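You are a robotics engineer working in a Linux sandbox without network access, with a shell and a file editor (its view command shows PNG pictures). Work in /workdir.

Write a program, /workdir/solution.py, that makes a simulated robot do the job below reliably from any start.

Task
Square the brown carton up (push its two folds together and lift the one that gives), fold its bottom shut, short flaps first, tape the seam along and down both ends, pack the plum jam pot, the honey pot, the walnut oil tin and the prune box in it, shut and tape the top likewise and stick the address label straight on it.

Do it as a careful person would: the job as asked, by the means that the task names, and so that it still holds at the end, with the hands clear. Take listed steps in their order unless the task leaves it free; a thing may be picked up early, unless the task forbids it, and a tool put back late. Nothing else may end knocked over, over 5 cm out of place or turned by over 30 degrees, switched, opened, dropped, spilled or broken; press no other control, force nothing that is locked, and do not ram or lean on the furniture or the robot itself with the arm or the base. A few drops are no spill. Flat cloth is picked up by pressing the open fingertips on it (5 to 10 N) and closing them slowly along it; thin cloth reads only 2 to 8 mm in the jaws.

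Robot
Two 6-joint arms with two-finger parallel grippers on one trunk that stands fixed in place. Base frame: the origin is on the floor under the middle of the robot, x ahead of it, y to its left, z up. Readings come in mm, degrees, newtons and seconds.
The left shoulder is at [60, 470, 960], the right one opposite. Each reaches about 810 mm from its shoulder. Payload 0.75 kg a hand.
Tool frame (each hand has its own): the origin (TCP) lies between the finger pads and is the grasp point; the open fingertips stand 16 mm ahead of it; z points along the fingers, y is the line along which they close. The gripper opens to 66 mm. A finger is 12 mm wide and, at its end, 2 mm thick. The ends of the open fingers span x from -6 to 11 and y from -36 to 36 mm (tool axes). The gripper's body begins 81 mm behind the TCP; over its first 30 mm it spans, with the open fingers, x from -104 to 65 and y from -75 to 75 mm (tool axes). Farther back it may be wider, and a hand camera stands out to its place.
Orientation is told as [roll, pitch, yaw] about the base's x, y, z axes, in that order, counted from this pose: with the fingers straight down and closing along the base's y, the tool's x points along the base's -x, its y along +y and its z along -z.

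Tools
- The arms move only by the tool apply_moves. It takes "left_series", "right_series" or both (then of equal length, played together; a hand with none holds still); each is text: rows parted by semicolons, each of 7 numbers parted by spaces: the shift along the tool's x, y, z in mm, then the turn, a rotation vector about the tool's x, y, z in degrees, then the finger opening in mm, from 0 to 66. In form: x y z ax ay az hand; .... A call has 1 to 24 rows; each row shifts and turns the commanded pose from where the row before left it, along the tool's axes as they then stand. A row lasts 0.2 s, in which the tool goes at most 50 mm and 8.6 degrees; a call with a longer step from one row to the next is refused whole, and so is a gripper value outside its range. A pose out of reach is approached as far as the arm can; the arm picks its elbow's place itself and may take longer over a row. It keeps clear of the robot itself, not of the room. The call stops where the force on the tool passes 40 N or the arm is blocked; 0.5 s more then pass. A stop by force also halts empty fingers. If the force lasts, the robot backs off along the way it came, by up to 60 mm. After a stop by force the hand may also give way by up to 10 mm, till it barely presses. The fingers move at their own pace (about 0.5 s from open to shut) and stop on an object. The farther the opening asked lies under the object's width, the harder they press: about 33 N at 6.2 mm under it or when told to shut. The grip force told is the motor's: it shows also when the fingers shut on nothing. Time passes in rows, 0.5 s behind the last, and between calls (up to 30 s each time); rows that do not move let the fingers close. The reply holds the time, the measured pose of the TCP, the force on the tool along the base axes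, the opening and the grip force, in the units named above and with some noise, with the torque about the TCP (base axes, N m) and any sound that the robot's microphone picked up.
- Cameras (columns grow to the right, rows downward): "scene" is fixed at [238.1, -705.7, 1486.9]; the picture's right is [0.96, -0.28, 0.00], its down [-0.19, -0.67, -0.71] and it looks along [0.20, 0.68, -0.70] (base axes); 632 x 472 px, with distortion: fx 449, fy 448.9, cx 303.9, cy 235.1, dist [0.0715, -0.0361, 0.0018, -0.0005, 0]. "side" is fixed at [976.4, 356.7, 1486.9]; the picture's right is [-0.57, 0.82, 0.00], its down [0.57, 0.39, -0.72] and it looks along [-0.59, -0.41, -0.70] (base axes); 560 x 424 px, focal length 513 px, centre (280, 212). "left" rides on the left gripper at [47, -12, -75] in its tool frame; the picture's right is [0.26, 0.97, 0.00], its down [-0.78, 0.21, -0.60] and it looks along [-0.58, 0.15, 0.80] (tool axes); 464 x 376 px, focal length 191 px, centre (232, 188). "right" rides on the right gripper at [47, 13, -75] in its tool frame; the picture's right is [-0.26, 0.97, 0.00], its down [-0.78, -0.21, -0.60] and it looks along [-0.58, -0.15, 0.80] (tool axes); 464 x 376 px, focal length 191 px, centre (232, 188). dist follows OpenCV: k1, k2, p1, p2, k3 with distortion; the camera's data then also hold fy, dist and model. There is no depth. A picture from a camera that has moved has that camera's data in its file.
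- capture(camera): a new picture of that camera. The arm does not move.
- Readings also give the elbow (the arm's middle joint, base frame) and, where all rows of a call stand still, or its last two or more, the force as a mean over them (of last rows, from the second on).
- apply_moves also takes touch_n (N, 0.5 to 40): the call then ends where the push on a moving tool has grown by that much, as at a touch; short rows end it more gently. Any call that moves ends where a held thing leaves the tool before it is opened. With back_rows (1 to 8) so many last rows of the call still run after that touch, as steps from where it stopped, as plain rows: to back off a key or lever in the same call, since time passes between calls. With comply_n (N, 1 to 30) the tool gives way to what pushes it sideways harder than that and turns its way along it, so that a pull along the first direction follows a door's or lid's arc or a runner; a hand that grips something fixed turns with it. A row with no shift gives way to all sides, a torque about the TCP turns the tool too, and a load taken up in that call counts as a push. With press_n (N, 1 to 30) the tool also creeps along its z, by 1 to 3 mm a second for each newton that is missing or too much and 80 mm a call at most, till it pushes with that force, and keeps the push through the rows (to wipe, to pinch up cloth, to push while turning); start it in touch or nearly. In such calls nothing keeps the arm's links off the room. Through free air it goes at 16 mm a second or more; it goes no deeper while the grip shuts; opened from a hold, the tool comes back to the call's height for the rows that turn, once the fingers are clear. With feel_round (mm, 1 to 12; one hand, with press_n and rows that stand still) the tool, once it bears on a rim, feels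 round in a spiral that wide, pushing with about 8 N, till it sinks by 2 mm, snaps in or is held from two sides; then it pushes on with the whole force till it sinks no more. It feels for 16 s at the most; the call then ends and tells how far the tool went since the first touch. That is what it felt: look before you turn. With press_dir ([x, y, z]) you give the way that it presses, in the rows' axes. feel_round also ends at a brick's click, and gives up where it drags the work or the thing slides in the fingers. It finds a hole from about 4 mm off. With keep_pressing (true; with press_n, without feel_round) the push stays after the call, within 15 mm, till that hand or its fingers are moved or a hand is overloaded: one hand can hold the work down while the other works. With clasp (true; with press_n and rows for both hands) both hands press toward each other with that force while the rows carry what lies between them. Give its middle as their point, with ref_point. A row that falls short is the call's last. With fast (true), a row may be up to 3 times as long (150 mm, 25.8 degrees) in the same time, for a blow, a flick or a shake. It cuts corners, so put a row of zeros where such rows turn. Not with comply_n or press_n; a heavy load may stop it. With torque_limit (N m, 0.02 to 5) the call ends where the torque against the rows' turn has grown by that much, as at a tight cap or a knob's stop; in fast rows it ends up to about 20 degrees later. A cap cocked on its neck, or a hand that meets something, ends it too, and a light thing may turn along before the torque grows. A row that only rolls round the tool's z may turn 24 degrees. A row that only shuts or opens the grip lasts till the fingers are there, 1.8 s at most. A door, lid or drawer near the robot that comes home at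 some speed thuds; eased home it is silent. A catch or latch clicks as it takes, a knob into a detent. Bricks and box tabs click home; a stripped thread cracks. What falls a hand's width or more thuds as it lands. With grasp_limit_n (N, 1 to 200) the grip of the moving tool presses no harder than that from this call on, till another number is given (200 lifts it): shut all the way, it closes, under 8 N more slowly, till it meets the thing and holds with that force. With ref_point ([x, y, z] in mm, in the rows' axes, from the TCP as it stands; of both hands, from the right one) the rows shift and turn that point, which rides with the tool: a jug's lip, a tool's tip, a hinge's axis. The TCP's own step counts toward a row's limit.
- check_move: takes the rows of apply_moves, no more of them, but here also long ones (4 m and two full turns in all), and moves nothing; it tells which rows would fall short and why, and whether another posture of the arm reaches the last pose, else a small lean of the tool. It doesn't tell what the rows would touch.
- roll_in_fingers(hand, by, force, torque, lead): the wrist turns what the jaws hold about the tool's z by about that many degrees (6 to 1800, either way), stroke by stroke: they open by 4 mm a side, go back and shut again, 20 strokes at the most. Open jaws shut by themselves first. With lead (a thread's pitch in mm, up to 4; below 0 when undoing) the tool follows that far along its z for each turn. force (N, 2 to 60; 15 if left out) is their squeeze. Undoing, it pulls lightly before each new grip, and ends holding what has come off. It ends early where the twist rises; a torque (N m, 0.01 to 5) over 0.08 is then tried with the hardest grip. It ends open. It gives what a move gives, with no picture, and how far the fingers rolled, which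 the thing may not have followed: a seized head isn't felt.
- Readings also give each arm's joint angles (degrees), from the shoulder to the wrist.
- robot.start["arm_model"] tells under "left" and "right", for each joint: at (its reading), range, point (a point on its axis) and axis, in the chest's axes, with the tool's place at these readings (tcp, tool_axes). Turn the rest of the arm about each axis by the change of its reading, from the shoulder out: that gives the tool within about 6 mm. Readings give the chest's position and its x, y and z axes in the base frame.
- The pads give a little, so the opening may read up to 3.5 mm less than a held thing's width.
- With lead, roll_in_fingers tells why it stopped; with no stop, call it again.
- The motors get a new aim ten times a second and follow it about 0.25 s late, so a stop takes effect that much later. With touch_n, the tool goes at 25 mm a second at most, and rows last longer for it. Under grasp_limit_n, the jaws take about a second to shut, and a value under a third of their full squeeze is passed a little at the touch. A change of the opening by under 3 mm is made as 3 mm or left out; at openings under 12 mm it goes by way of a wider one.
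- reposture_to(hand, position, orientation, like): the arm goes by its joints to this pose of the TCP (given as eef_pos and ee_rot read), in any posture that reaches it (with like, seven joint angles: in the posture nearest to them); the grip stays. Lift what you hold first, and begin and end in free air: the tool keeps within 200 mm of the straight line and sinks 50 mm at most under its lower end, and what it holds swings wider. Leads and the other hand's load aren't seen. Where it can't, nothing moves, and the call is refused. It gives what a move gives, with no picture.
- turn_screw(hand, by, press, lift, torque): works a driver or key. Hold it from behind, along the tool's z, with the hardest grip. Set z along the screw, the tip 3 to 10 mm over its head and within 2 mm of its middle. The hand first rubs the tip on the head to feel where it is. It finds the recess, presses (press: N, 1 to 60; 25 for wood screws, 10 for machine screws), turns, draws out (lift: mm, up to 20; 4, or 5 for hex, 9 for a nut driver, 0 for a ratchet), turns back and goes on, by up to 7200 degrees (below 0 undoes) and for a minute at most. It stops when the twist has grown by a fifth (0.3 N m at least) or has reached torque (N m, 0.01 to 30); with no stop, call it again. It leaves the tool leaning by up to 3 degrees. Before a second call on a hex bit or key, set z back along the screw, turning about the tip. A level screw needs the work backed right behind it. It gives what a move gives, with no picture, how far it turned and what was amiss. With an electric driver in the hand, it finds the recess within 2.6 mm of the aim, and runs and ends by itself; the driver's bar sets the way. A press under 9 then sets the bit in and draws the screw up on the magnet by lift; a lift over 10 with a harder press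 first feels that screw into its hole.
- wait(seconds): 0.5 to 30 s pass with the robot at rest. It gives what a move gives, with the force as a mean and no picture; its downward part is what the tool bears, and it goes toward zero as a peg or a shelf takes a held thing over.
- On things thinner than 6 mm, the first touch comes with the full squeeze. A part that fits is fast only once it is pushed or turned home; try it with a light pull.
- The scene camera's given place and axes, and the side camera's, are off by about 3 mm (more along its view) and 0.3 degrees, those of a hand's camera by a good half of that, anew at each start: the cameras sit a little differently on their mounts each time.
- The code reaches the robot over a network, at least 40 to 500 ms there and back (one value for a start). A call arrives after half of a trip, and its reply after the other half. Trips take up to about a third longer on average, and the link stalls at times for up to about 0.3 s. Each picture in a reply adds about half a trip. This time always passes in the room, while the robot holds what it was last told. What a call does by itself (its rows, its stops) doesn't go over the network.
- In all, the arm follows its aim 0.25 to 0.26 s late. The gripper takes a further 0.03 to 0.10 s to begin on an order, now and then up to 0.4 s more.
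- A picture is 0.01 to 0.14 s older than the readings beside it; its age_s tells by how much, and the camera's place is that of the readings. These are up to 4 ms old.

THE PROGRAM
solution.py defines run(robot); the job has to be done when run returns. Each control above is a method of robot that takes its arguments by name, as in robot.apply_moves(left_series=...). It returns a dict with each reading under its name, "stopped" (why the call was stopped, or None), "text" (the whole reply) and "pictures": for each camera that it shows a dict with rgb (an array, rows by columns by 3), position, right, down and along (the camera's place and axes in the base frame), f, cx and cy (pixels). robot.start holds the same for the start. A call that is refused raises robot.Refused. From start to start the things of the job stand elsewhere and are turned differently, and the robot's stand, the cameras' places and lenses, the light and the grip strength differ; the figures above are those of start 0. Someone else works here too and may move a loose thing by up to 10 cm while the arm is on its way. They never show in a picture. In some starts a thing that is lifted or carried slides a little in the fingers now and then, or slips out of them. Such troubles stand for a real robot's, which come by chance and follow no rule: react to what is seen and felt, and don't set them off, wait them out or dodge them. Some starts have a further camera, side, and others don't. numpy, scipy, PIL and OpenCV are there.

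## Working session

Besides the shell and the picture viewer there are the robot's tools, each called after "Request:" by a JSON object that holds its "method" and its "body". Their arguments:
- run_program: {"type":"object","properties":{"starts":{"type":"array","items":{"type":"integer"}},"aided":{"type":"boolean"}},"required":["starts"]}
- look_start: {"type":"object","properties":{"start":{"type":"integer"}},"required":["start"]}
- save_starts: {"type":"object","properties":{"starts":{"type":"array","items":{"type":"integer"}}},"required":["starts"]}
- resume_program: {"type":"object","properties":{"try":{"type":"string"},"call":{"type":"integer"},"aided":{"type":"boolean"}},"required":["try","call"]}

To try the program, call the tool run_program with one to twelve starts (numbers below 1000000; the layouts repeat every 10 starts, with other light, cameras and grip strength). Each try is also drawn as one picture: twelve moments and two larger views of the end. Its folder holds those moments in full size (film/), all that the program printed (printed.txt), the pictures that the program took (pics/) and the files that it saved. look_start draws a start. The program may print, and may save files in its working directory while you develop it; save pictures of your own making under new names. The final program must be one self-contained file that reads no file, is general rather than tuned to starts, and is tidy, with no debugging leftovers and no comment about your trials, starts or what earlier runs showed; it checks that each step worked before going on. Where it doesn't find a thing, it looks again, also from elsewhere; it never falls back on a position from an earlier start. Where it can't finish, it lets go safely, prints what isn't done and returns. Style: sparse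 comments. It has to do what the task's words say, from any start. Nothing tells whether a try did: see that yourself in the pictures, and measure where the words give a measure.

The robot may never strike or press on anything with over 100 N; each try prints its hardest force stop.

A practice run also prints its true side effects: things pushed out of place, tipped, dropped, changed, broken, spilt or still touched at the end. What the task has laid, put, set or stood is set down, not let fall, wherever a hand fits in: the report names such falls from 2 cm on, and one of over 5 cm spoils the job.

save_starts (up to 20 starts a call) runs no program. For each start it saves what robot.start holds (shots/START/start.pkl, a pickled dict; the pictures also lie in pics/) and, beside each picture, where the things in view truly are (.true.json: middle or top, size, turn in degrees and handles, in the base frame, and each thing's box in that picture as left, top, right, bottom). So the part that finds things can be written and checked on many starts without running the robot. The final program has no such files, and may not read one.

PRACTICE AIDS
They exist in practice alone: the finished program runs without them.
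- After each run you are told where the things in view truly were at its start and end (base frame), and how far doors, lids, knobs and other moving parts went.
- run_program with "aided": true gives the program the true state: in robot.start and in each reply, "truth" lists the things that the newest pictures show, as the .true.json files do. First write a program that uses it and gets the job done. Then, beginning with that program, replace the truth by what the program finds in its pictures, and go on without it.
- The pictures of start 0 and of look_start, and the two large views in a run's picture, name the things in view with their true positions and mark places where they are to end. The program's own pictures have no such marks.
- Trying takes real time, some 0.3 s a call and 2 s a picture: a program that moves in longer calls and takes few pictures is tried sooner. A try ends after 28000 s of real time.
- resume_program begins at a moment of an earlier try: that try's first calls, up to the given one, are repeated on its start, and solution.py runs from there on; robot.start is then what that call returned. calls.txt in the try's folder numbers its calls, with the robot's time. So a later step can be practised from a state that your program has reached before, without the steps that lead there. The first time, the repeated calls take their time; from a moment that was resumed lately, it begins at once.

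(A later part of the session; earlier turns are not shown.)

```bash
cd /workdir; ls; wc -l src/*.py dev/*.py
```

```text
dev
pics
runs
shots
solution.py
src
start0
tmp
  125 src/a_geometry.py
  280 src/b_arm.py
  124 src/c_camera.py
   51 src/d_carton.py
   79 src/e_travel.py
   43 dev/ba.py
   41 dev/ba2.py
   29 dev/ba3.py
  199 dev/base.py
   12 dev/crops.py
   32 dev/dry.py
  158 dev/load.py
   21 dev/mont.py
 1194 total
```

```bash
cd /workdir; cat src/a_geometry.py src/b_arm.py
```

```text
import itertools

import cv2
import numpy as np
from scipy import ndimage, sparse
from scipy.optimize import least_squares
from scipy.sparse.csgraph import dijkstra
from scipy.spatial.distance import cdist
from scipy.spatial.transform import Rotation

X, Y, Z = np.eye(3)
DOWN = np.diag([-1.0, 1.0, -1.0])


class Failure(Exception):
    """A step cannot be done."""


def vec(*values):
    return np.array(values, float)


def unit(v):
    return np.asarray(v, float) / np.linalg.norm(v, axis=-1, keepdims=True)


def norm(v):
    return np.linalg.norm(v, axis=-1)


def sind(angle):
    return np.sin(np.radians(angle))


def cosd(angle):
    return np.cos(np.radians(angle))


def atand(y, x):
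    return np.degrees(np.arctan2(y, x))


def wrap(angle, period=360.0):
    return (angle + period / 2) % period - period / 2


def rot_x(angle):
    c, s = cosd(angle), sind(angle)
    return np.array([[1, 0, 0], [0, c, -s], [0, s, c]])


def rot_y(angle):
    c, s = cosd(angle), sind(angle)
    return np.array([[c, 0, s], [0, 1, 0], [-s, 0, c]])


def rot_z(angle):
    c, s = cosd(angle), sind(angle)
    return np.array([[c, -s, 0], [s, c, 0], [0, 0, 1]])


def from_rotvec(degrees):
    return cv2.Rodrigues(np.radians(np.asarray(degrees, float)))[0]


def to_rotvec(matrix):
    return np.degrees(Rotation.from_matrix(matrix).as_rotvec())


def heading(azimuth, elevation=0.0):
    return vec(cosd(azimuth) * cosd(elevation), sind(azimuth) * cosd(elevation), sind(elevation))


def axes(z, x=None, y=None):
    """Rotation with the given z axis and its x (or y) axis as near as possible to the one given."""
    z = unit(z)
    y = unit(np.cross(z, x)) if y is None else unit(y - z * np.dot(y, z))
    return np.column_stack([np.cross(y, z), y, z])


class Pose:
    def __init__(self, p=(0, 0, 0), R=np.eye(3)):
        self.p, self.R = np.array(p, float), np.array(R, float)

    def __matmul__(self, other):
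        if isinstance(other, Pose):
            return Pose(self.p + self.R @ other.p, self.R @ other.R)
        return np.asarray(other, float) @ self.R.T + self.p

    def __add__(self, shift):
        return Pose(self.p + shift, self.R)

    def __sub__(self, shift):
        return Pose(self.p - shift, self.R)

    @property
    def inv(self):
        return Pose(-self.R.T @ self.p, self.R.T)

    @property
    def yaw(self):
        return atand(self.R[1, 0], self.R[0, 0])

    def ahead(self, distance):
        return self + distance * self.R[:, 2]

    def turned(self, rotvec, about):
        R = from_rotvec(rotvec)
        return Pose(about + R @ (self.p - about), R @ self.R)

    def toward(self, other, share):
        turn = to_rotvec(self.R.T @ other.R)
        return Pose(self.p + share * (other.p - self.p), self.R @ from_rotvec(share * turn))

    def gap(self, other):
        return norm(other.p - self.p), norm(to_rotvec(self.R.T @ other.R))

    @staticmethod
    def small(six):
        return Pose(six[:3], from_rotvec(six[3:]))

    @staticmethod
    def placing(local, point, R):
        """The pose with rotation R that brings its point `local` to `point`."""
        return Pose(point - R @ np.asarray(local, float), R)
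JOINTS = [0, 1, 3, 4, 5, 6]
TIP = vec(2.5, 0, 16)
OPEN = 66.0
STIFFNESS = vec(1.1, 4.6, 4.3, 0.8, 1.5, 0.15)  # N m per degree


def block(*spans, step=20):
    """Points spread through a box."""
    ticks = [np.linspace(low, high, int(np.ceil(abs(high - low) / step)) + 1) for low, high in spans]
    return np.stack(np.meshgrid(*ticks, indexing='ij'), -1).reshape(-1, 3)


PALM = np.vstack([block((-25, 25), (-75, 75), (-100, -74), step=26), block((-40, 22), (-22, 22), (-200, -100), step=33),
                  block((-110, -55), (-30, 30), (-140, -95), step=30), block((38, 62), (-24, 24), (-90, -66), step=24)])
FINGER = np.vstack([block((-5 - 25 * k, 9 + 21 * k), (5 * k, 2 + 24 * k), (z, z), step=30)
                    for z in np.arange(16, -66, -10) for k in [min(1, (16 - z) / 60)]])


def dense(poses, speed=20.0, turn=6.0):
    """The poses with more between them."""
    filled = [poses[0]]
    for start, goal in zip(poses, poses[1:]):
        steps = int((np.array(start.gap(goal)) / (speed, turn)).max()) + 1
        filled += [start.toward(goal, k / steps) for k in range(1, steps + 1)]
    return filled


def hand_points(grip):
    finger = FINGER + Y * grip / 2
    return np.vstack([PALM, finger, finger * vec(1, -1, 1)])


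class Arm:
    """Kinematics and state of one arm. Poses are true ones unless they are called nominal."""

    def __init__(self, name, model, chest):
        self.name = name
        points, joint_axes = np.array(model['point'])[JOINTS], np.array(model['axis'])[JOINTS]
        self.range = np.array(model['range'])[JOINTS]
        self.sign = np.sign(joint_axes[0, 2])
        self.shoulder = points[1] + chest
        at = np.array(model['at'])[JOINTS]
        self.upper = (rot_z(self.sign * at[0]) @ rot_y(at[1])).T @ (points[2] - points[1]) * vec(1, 0, 1)
        self.fore = norm(points[4] - points[2])
        self.hand = norm(model['tcp'] - points[4])
        self.offsets, self.base, self.mount = np.zeros(6), Pose(), Pose()
        self.grip, self.push, self.push_at, self.load = OPEN, np.zeros(3), TIP, np.zeros((0, 3))

    def links(self, q):
        """Nominal elbow, wrist and tool pose."""
        swing = rot_z(self.sign * q[0])
        forearm = swing @ rot_y(q[1] + q[2])
        elbow = self.shoulder + swing @ rot_y(q[1]) @ self.upper
        wrist = elbow + self.fore * forearm[:, 2]
        R = forearm @ rot_z(self.sign * q[3]) @ rot_y(q[4]) @ rot_z(self.sign * q[5])
        return elbow, wrist, Pose(wrist + self.hand * R[:, 2], R)

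    def nominal(self, q):
        return self.links(q)[2]

    def pose_at(self, q):
        return self.base @ self.nominal(q + self.offsets)

    def shell(self, q, grip):
        """Balls that stand for the hand and the arm's links: centres and radii."""
        elbow, wrist, tool = self.links(q + self.offsets)
        hand = tool @ np.vstack([hand_points(grip), self.load])
        links = np.vstack([np.linspace(self.shoulder, elbow, 8), np.linspace(elbow, wrist, 10)])
        return self.base @ np.vstack([hand, links]), np.r_[np.zeros(len(hand)), np.full(len(links), 40.0)]

    def nominal_solutions(self, pose):
        w = pose.p - self.hand * pose.R[:, 2] - self.shoulder
        upper, reach = norm(self.upper), norm(w)
        cosine = (reach ** 2 - upper ** 2 - self.fore ** 2) / (2 * upper * self.fore)
        if abs(cosine) > 1:
            return []
        bend, crook = np.degrees(np.arccos(cosine)), atand(self.upper[0], self.upper[2])
        swing = atand(w[1], w[0])
        q1 = atand(norm(w[:2]), w[2]) - atand(self.fore * sind(bend), upper + self.fore * cosine) - crook
        M = (rot_z(swing) @ rot_y(q1 + bend + crook)).T @ pose.R
        a, b, c = atand(M[1, 2], M[0, 2]), atand(norm(M[:2, 2]), M[2, 2]), atand(M[2, 1], -M[2, 0])
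        s = self.sign
        return [vec(s * swing, q1, bend + crook, s * wrap(a + flip), -b if flip else b, s * wrap(c + flip))
                for flip in (0, 180)]

    def margin(self, q):
        """Degrees to the nearest joint limit or to the stretched elbow."""
        return min((q - self.range[:, 0]).min(), (self.range[:, 1] - q).min(), q[2] - 15)

    def solutions(self, pose):
        found = [wrap(q - self.offsets) for q in self.nominal_solutions(self.base.inv @ pose)]
        return [q for q in found if self.margin(q) > 1]

    def joints_for(self, pose, near):
        return min(self.solutions(pose), key=lambda q: norm(q - near), default=None)

    def track(self, poses, q):
        """Joints along closely spaced poses, or None where the arm cannot follow them."""
        path = []
        for pose in poses:
            following = self.joints_for(pose, q)
            if following is None or np.abs(following - q).max() > 50:
                return None
            q = following
            path.append(q)
        return path

    def read(self, reply):
        get = lambda key: reply[f'{self.name}_{key}']
        R = Rotation.from_euler('xyz', get('ee_rot'), degrees=True).as_matrix() @ DOWN
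        self.reading = Pose(get('eef_pos'), R)
        self.q = np.array(get('joint angles'))[JOINTS]
        self.pose = self.pose_at(self.q)
        self.force = np.array(reply.get(f'{self.name}_mean force', get('contact_force')))
        self.width = get('grip_width')

    def forget_aim(self):
        self.aim_q, self.sent = self.q.copy(), self.reading
        self.push, self.lag, self.slip = np.zeros(3), np.zeros(3), np.zeros(6)

    @property
    def aim(self):
        return self.pose_at(self.aim_q)

    def strain(self, q, push):
        """How far the soft joints must be aimed beyond q for the hand to push with this force."""
        if not push.any():
            return 0
        point = self.pose_at(q) @ self.push_at
        return vec(*[(self.pose_at(q + 0.1 * step) @ self.push_at - point) @ push for step in np.eye(6)]) / 1.745 / STIFFNESS

    def sag(self, q):
        """How far weight and friction leave the joints from their aim."""
        elbow, wrist, tool = self.links(q)
        outward = heading(self.sign * q[0])
        load = (0.55 * (elbow - self.shoulder) + 0.35 * (wrist - elbow) + 0.3 * (tool.p - wrist)) @ outward / 300
        friction = vec(0, 0.2 + 0.85 * abs(load), 0.42, 0.2, 0.2, 0.15)
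        return vec(0, 1.7 * load - 0.45, 0.25, 0, 0, 0) - friction * self.slip

    def commands(self, steps):
        """Nominal poses and grips to command for these steps, after the present one."""
        commands, self.lag = [(self.sent, self.grip)], np.zeros(3)
        for q, self.grip, self.push in steps:
            self.slip = np.clip(self.slip + np.clip((q - self.aim_q) / 0.15, -1, 1), -1, 1)
            self.aim_q = q
            commands.append((self.nominal(q + self.strain(q, self.push) - self.sag(q)), self.grip))
        return commands

    def row(self, pose, grip):
        step = self.sent.inv @ pose
        six = np.round(np.r_[step.p, to_rotvec(step.R)], 3)
        self.sent = self.sent @ Pose.small(six)
        return ' '.join(f'{value:.3f}' for value in (*six, grip))


class Body:
    """Both arms, with the motions that the job is made of."""

    def __init__(self, robot):
        self.robot = robot
        start = robot.start
        chest = np.round(start['chest position'])
        self.arms = [Arm(name, start['arm_model'][name], chest) for name in ('left', 'right')]
        self.left, self.right = self.arms
        for arm in self.arms:
            arm.read(start)
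            arm.forget_aim()

    def call(self, control, **arguments):
        try:
            reply = getattr(self.robot, control)(**arguments)
        except self.robot.Refused as refusal:
            raise Failure(f'{control} was refused: {refusal}')
        if 'left_eef_pos' in reply:
            for arm in self.arms:
                arm.read(reply)
        return reply

    def play(self, paths, **options):
        """Runs paths {arm: [(joints, grip, push), ...]} of equal length. Returns False if something is in the way.

        Friction in a stretched arm can pass for a force, so a stopped path is taken up again while it makes headway."""
        held = {arm: [(arm.aim_q, arm.grip, arm.push)] for arm in self.arms if arm not in paths}
        for attempt in range(5):
            if self.send(paths, **options):
                return True
            if held:
                self.send(held)
            done = min(np.argmin([norm(q - arm.q) for q, _, _ in path]) for arm, path in paths.items())
            if attempt and not done:
                break
            paths = {arm: path[done:] for arm, path in paths.items()}
        return False

    def send(self, paths, **options):
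        commands = {arm: arm.commands(path) for arm, path in paths.items()}
        rows = {arm: [] for arm in paths}
        for legs in zip(*[zip(own, own[1:]) for own in commands.values()]):
            parts = int((np.array([start.gap(goal) for (start, _), (goal, _) in legs]) / (48, 8.3)).max()) + 1
            for arm, ((start, _), (goal, grip)) in zip(paths, legs):
                rows[arm] += [arm.row(start.toward(goal, k / parts), grip) for k in range(1, parts + 1)]
        for first in range(0, max(map(len, rows.values())), 24):
            series = {f'{arm.name}_series': '; '.join(own[first:first + 24]) for arm, own in rows.items()}
            reply = self.call('apply_moves', **series, **options)
            if reply['stopped'] or 'out of reach' in reply['text']:
                for arm in self.arms:
                    arm.forget_aim()
                return False
        return True

    def follow(self, routes, speed=30.0, turn=6.0, rest=0, **options):
        """Straight moves of all arms in step through waypoints: poses, (pose, grip) or (pose, grip, push)."""
        routes = {arm: route if isinstance(route, list) else [route] for arm, route in routes.items()}
        paths = {arm: [(arm.aim_q, arm.grip, arm.push)] for arm in routes}
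        for waypoints in zip(*routes.values()):
            legs, steps = {}, 1
            for arm, waypoint in zip(routes, waypoints):
                q, *held = paths[arm][-1]
                goal, *given = waypoint if isinstance(waypoint, tuple) else (waypoint,)
                grip, push = given + held[len(given):]
                legs[arm] = arm.pose_at(q), goal, grip, push
                distance, angle = arm.pose_at(q).gap(goal)
                steps = max(steps, int(np.ceil(max(distance / speed, angle / turn, norm(push - held[1]) / 2.5) - 1e-3)))
            shares = np.arange(1, steps + 1) / steps
            for arm, (start, goal, grip, push) in legs.items():
                q, _, pushed = paths[arm][-1]
                path = arm.track([start.toward(goal, share) for share in shares], q)
                if path is None:
                    raise Failure(f'the {arm.name} hand cannot reach {np.round(goal.p)}')
                paths[arm] += [(q, grip, pushed + share * (push - pushed)) for q, share in zip(path, shares)]
        return self.play({arm: path[1:] + path[-1:] * rest for arm, path in paths.items()}, **options)

    def move(self, arm, route, **options):
        return self.follow({arm: route}, **options)

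    def set_grip(self, arm, width, **options):
        return self.play({arm: [(arm.aim_q, width, arm.push)]}, **options)

    def press(self, pushes, **options):
        return self.follow({arm: (arm.aim, arm.grip, vec(*push)) for arm, push in pushes.items()}, **options)

    def lead(self, routes, limit=14.0, speed=8.0, **options):
        """Follows waypoints one call each, aiming ahead by as much as the hands have lagged."""
        routes = {arm: route if isinstance(route, list) else [route] for arm, route in routes.items()}
        for waypoints in zip(*routes.values()):
            goals = {arm: each if isinstance(each, tuple) else (each,) for arm, each in zip(routes, waypoints)}
            lags = {arm: arm.lag for arm in routes}
            if not self.follow({arm: (goal + arm.lag, *rest) for arm, (goal, *rest) in goals.items()}, speed=speed, **options):
                return False
            for arm, (goal, *_) in goals.items():
                lag = lags[arm] + 0.7 * (goal.p - arm.pose.p)
                arm.lag = lag * min(1, limit / max(norm(lag), 1e-6))
        return True

    def settle(self, goals, tolerance=1.5, tries=4, **options):
        """Goes to the goals and takes up what the soft joints leave."""
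        for _ in range(tries):
            if not self.lead(goals, rest=1, **options):
                return False
            if all(norm(goal.p - arm.pose.p) < tolerance for arm, goal in goals.items()):
                break
        return True

    def swing(self, goals):
        """Moves by the joints to {arm: q}."""
        for arm, q in goals.items():
            if q[4] * arm.aim_q[4] < 0:
                self.reposture(arm, q)
        steps = int(max(np.abs((q - arm.aim_q) / (4, 4, 4, 6, 6, 7)).max() for arm, q in goals.items())) + 1
        return self.play({arm: [(q, arm.grip, arm.push) for q in np.linspace(arm.aim_q, goal, steps + 1)[1:]]
                          for arm, goal in goals.items()})

    def reposture(self, arm, q):
        goal = arm.nominal(q)
        angles = Rotation.from_matrix(goal.R @ DOWN).as_euler('xyz', degrees=True)
        reply = self.call('reposture_to', hand=arm.name, position=goal.p.tolist(), orientation=angles.tolist(),
                          like=np.insert(q, 2, 0).tolist())
        arm.aim_q, arm.sent = q, goal
        if reply['stopped']:
            arm.forget_aim()
```

```bash
cd /workdir; cat src/c_camera.py src/d_carton.py src/e_travel.py
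```

```text
class View:
    """A picture with its lens and place. The place of a hand's picture follows the arm's calibration."""

    def __init__(self, picture, arm=None):
        self.rgb, self.arm = np.ascontiguousarray(picture['rgb'][:, :, :3], np.uint8), arm
        self.lens = np.array([[picture['f'], 0, picture['cx']], [0, picture.get('fy', picture['f']), picture['cy']], [0, 0, 1]])
        self.dist = np.array(picture.get('dist', np.zeros(5)), float)
        self.told = Pose(picture['position'], axes(picture['along'], x=picture['right']))
        if arm:
            self.q, self.on_tool = arm.q.copy(), arm.reading.inv @ self.told
        self.locate()

    def locate(self):
        self.pose = self.arm.pose_at(self.q) @ self.arm.mount @ self.on_tool if self.arm else self.told

    def project(self, points):
        """Pixels of points; those behind the camera or far off its axis land outside the picture."""
        local = self.pose.inv @ points
        depth = local[..., 2]
        seen = depth > (0.3 if self.arm else 0.6) * norm(local)
        x, y = (local[..., k] / np.where(seen, depth, 1) for k in (0, 1))
        if self.dist.any():
            k1, k2, p1, p2, k3 = self.dist
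            r2 = x * x + y * y
            gain = 1 + r2 * (k1 + r2 * (k2 + r2 * k3))
            x, y = x * gain + 2 * p1 * x * y + p2 * (r2 + 2 * x * x), y * gain + p1 * (r2 + 2 * y * y) + 2 * p2 * x * y
        pixels = np.stack([x, y], -1) * self.lens.diagonal()[:2] + self.lens[:2, 2]
        return np.where(seen[..., None], pixels, -1000.0)

    def sample(self, image, points):
        """Values of a picture-sized image at a two-dimensional grid of points; zero outside."""
        pixels = self.project(points).astype(np.float32)
        return cv2.remap(image, pixels[..., 0], pixels[..., 1], cv2.INTER_LINEAR)


def finger_mask(views):
    """The pixels of a hand's camera that its own open fingers leave free."""
    dark = np.percentile([view.rgb.max(2) for view in views], 80, axis=0)
    dark = dark < 0.5 * np.percentile(dark, 80)
    return 1 - cv2.dilate(dark.astype(np.uint8), np.ones((7, 7)))


def features(view, free):
    """SIFT features of the picture as if it looked straight down: rays (camera axes), descriptors, angles."""
    focal, half = 240, 400
    down = lambda u, v: np.stack([(half - v) / focal, (half - u) / focal, -np.ones_like(u, float)], -1)
    points = view.pose.p + down(*np.meshgrid(np.arange(2 * half), np.arange(2 * half)))
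    grey = (255 * (cv2.cvtColor(view.rgb, cv2.COLOR_RGB2GRAY) / 255) ** 0.7).astype(np.uint8)
    mask = cv2.erode(view.sample(free, points), np.ones((7, 7)))
    keys, words = cv2.SIFT_create(1500, contrastThreshold=0.012).detectAndCompute(view.sample(grey, points), mask)
    if len(keys) < 2:
        return np.zeros((2, 3)) + Z, np.zeros((2, 128), np.float32), np.zeros(2)
    rays = unit(down(*(np.array([key.pt for key in keys]).T - 0.25)))
    return rays @ view.pose.R, np.sqrt(words / words.sum(1, keepdims=True)), np.array([key.angle for key in keys], np.float32)


def match_views(views, found):
    """Index pairs of views and the rays of the features that they share."""
    matches = []
    for i, j in itertools.combinations(range(len(views)), 2):
        (rays_i, words_i, angles_i), (rays_j, words_j, angles_j) = found[i], found[j]
        baseline = views[j].pose.p - views[i].pose.p
        if norm(baseline) < 30:
            continue
        likeness = words_i @ words_j.T
        likeness[np.abs(np.abs(angles_i[:, None] - angles_j) - 180) < 155] = 0
        rows, best = np.arange(len(rays_i)), likeness.argmax(1)
        top, mutual = likeness[rows, best], likeness.argmax(0)[best] == rows
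        likeness[rows, best] = 0
        normals = unit(np.cross(baseline, rays_i @ views[i].pose.R.T))
        off_plane = np.abs((normals * (rays_j[best] @ views[j].pose.R.T)).sum(1))
        good = mutual & (1 - top < 0.56 * (1 - likeness.max(1))) & (off_plane < 0.25)
        if good.sum() >= 6:
            matches.append(np.c_[np.tile([i, j], (good.sum(), 1)), rays_i[good], rays_j[best[good]]])
    if not matches:
        raise Failure('the hand cameras show nothing to calibrate the arms on')
    matches = np.vstack(matches)
    return matches[:, 0].astype(int), matches[:, 1].astype(int), matches[:, 2:5], matches[:, 5:]


class Calibration:
    """Joint offsets, arm bases and camera mounts from features that the hands' pictures share."""
    SPREAD = np.tile([1, 0.6, 0.6, 4, 4, 5, 4, 4, 4, 0.3, 0.3, 0.3, 1.5, 1.5, 1.5, 0.2, 0.2, 0.2], 2)

    def __init__(self, arms, views):
        self.arms, self.views = arms, views
        for arm in arms:
            arm.free = finger_mask([view for view in views if view.arm is arm])
        self.i, self.j, self.rays_i, self.rays_j = match_views(views, [features(view, view.arm.free) for view in views])

    def apply(self, values):
        for arm, own in zip(self.arms, values.reshape(2, 18)):
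            arm.offsets, arm.mount = own[:6], Pose.small(own[12:])
            arm.base = Pose(arm.shoulder) @ Pose.small(own[6:12]) @ Pose(-arm.shoulder)
        for view in self.views:
            view.locate()
        return np.array([view.pose.p for view in self.views]), np.array([view.pose.R for view in self.views])

    def rays(self, values):
        places, turns = self.apply(values)
        a, b = np.einsum('nij,nj->ni', turns[self.i], self.rays_i), np.einsum('nij,nj->ni', turns[self.j], self.rays_j)
        return places[self.i], places[self.j] - places[self.i], a, b

    def errors(self, values):
        _, baseline, a, b = self.rays(values)
        return (baseline * np.cross(a, b)).sum(1) / np.hypot(norm(np.cross(baseline, a)), norm(np.cross(baseline, b)))

    def solve(self):
        values = np.zeros(36)
        for scale in (0.08, 0.05, 0.03, 0.02, 0.012, 0.008, 0.005, 0.003, 0.002, 0.002, 0.002, 0.002):
            errors = self.errors(values)
            slopes = np.column_stack([(self.errors(values + 0.01 * step) - errors) / 0.01 for step in np.eye(36)])
            weights = 1 / (1 + (errors / scale) ** 2) ** 2 / max(2 * scale, 0.004) ** 2
            normal = (slopes.T * weights) @ slopes + np.diag(self.SPREAD ** -2.0)
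            values = values - np.linalg.solve(normal, (slopes.T * weights) @ errors + values / self.SPREAD ** 2)
        self.values, self.good = values, np.abs(self.errors(values)) < 0.003
        self.covariance = np.linalg.inv(normal)
        return self.good.mean()

    def points(self):
        place, baseline, a, b = self.rays(self.values)
        normal = np.cross(a, b)
        depth = (np.cross(baseline, b) * normal).sum(1) / (normal * normal).sum(1)
        return (place + a * depth[:, None])[self.good & (depth > 0) & (norm(normal) > 0.15)]
TABLE = 740.0
LENGTH, WIDTH, HEIGHT, FLAP, CARD = 220.0, 150.0, 101.0, 76.0, 3.5
LONG, SHORT = ('front', 'back'), ('left', 'right')
TOP, BOTTOM = 1, -1


class Carton:
    """The carton: z points to its top, x along the seam to its left wall, y to its back wall."""

    def __init__(self, pose, shear=90.0, folds=None):
        self.pose, self.shear = pose, shear
        self.folds = {(side, end): 0.0 for side in LONG + SHORT for end in (TOP, BOTTOM)} | (folds or {})

    def but(self, pose=None, shear=None, folds=None):
        return Carton(pose or self.pose, shear or self.shear, self.folds | (folds or {}))

    def wall(self, side):
        """Frame in the middle of a wall: y points inward."""
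        slant = WIDTH / 2 * heading(180 - self.shear)
        middle, turn = {'front': (-slant, 0), 'back': (slant, 180), 'left': (LENGTH / 2 * X, 180 - self.shear),
                        'right': (-LENGTH / 2 * X, -self.shear)}[side]
        return self.pose @ Pose(middle, rot_z(turn)) @ Pose(-CARD / 2 * Y)

    def hinge(self, side, end):
        """Frame in the middle of a crease: y points inward, z along the unfolded flap."""
        return self.wall(side) @ Pose(end * (HEIGHT / 2 - CARD * (side in SHORT)) * Z, rot_y(90 - 90 * end))

    def flap(self, side, end, fold=None):
        return self.hinge(side, end) @ Pose(R=rot_x(-(self.folds[side, end] if fold is None else fold)))

    def panels(self):
        """Frame, half width and the span along z of every wall and flap."""
        for side in LONG + SHORT:
            half = (LENGTH if side in LONG else WIDTH) / 2
            yield self.wall(side), half, -HEIGHT / 2, HEIGHT / 2
            for end in (TOP, BOTTOM):
                yield self.flap(side, end), half - 3, 0, FLAP

    def points(self, step=300):
        return np.vstack([frame @ block((-half, half), (0, 0), (low, high), step=step) for frame, half, low, high in self.panels()])

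    def boxes(self):
        return [(frame @ Pose((low + high) / 2 * Z), vec(half, CARD / 2, (high - low) / 2)) for frame, half, low, high in self.panels()]

    def resting(self, gap=0.0):
        """The same carton with its lowest point that far over the table."""
        return self.but(self.pose + (TABLE + gap - self.points()[:, 2].min()) * Z)

    def grasp(self, side, end, along, radius, roll=1):
        """Tool pose that takes a flap from its free edge."""
        return self.flap(side, end) @ Pose.placing(TIP, vec(along, 0, radius), axes(-Z, x=roll * X))
FURNITURE = [(Pose((800, 0, TABLE - 30)), vec(510, 1000, 30)),  # the table
             (Pose((-100, 0, 813)), vec(280, 700, 30)),  # the robot's platform
             (Pose((640, -170, TABLE), rot_y(20)) @ Pose((100, 0, 200)), vec(100, 240, 220))]  # the back of the bench


class Traveller(Body):
    """Finds free ways for the arms among the known things."""

    def __init__(self, robot):
        super().__init__(robot)
        self.things = {}

    def clearance(self, arm, joints):
        """Distance from the arm, at each of these postures, to the things and to the other arm."""
        other = self.right if arm is self.left else self.left
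        centres, radii = other.shell(other.aim_q, other.grip)
        shells = [arm.shell(q, arm.grip) for q in joints]
        points, own = np.array([shell[0] for shell in shells]), shells[0][1]
        gaps = np.array([(cdist(each, centres) - radii).min(1) for each in points])
        for frame, half in FURNITURE + sum(self.things.values(), []):
            gaps = np.minimum(gaps, norm(np.maximum(np.abs(frame.inv @ points) - half, 0)))
        return (gaps - own).min(1)

    def find_way(self, arm, goal, room):
        """Corners of a short way by the joints that keeps this much room, or less only near its ends."""
        ends, random = np.array([arm.aim_q, goal]), np.random.default_rng(0)
        tight = self.clearance(arm, ends)

        def free(joints):
            wanted = np.minimum(room, (tight + cdist(joints[:, :3], ends[:, :3])).min(1) - 2)
            return self.clearance(arm, joints) >= wanted

        def passable(a, b):
            joints = np.linspace(a, b, int(np.abs((b - a) / (1.5, 1.5, 2, 5, 5, 10)).max()) + 2)
            return all(free(joints[k::4]).all() for k in (2, 0, 1, 3) if k < len(joints))

        if passable(*ends):
            return [goal]
        retreats = [arm.joints_for(arm.pose_at(q).ahead(-back) + up * Z, q)
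                    for q in ends for back, up in ((50, 0), (0, 60), (50, 100), (120, 0), (0, 180))]
        strewn = ends[0] + random.random((150, 1)) * (goal - ends[0]) + vec(0, -20, 0, 0, 0, 0) + random.normal(size=(150, 6)) * 22
        strewn[:, 4] = np.sign(goal[4]) * np.maximum(np.abs(strewn[:, 4]), 12)
        corners = np.array([q for q in [*retreats, *strewn] if q is not None and arm.margin(q) > 3])
        corners = np.vstack([ends, corners[free(corners)]])
        weighted = corners * (1, 1, 0.7, 0.4, 0.4, 0.2)
        costs, checked = cdist(weighted, weighted) ** 1.2 + 25, set()
        for _ in range(250):
            before = dijkstra(costs, indices=1, return_predecessors=True)[1]
            if before[0] < 0:
                break
            way = [0]
            while way[-1] != 1:
                way.append(before[way[-1]])
            for leg in zip(way, way[1:]):
                if leg not in checked and not passable(*corners[list(leg)]):
                    costs[leg] = costs[leg[::-1]] = 0
                    break
                checked.add(leg)
            else:
                return list(corners[way[1:]])
        return None

    def travel(self, arm, *routes):
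        """Goes to the start of whichever route of poses suits the arm best, and returns that route."""
        options = []
        for route in routes:
            poses = dense(route if isinstance(route, list) else [route])
            for q in arm.solutions(poses[0]):
                path = arm.track(poses, q)
                if path:
                    ease = min(20, min(map(arm.margin, path))) + min(20, min(abs(each[4]) for each in path))
                    options.append((ease - norm(q - arm.aim_q) / 60 - 3 * (q[4] * arm.aim_q[4] < 0), q, route))
        for room, (_, q, route) in itertools.product((40, 22), sorted(options, key=lambda option: -option[0])):
            way = self.find_way(arm, q, room)
            if way:
                if not all(self.swing({arm: corner}) for corner in way if norm(corner - arm.aim_q) > 0.1):
                    raise Failure(f'the {arm.name} arm was stopped on its way')
                return route
        raise Failure(f'the {arm.name} arm finds no way to {np.round(poses[0].p)}')
```

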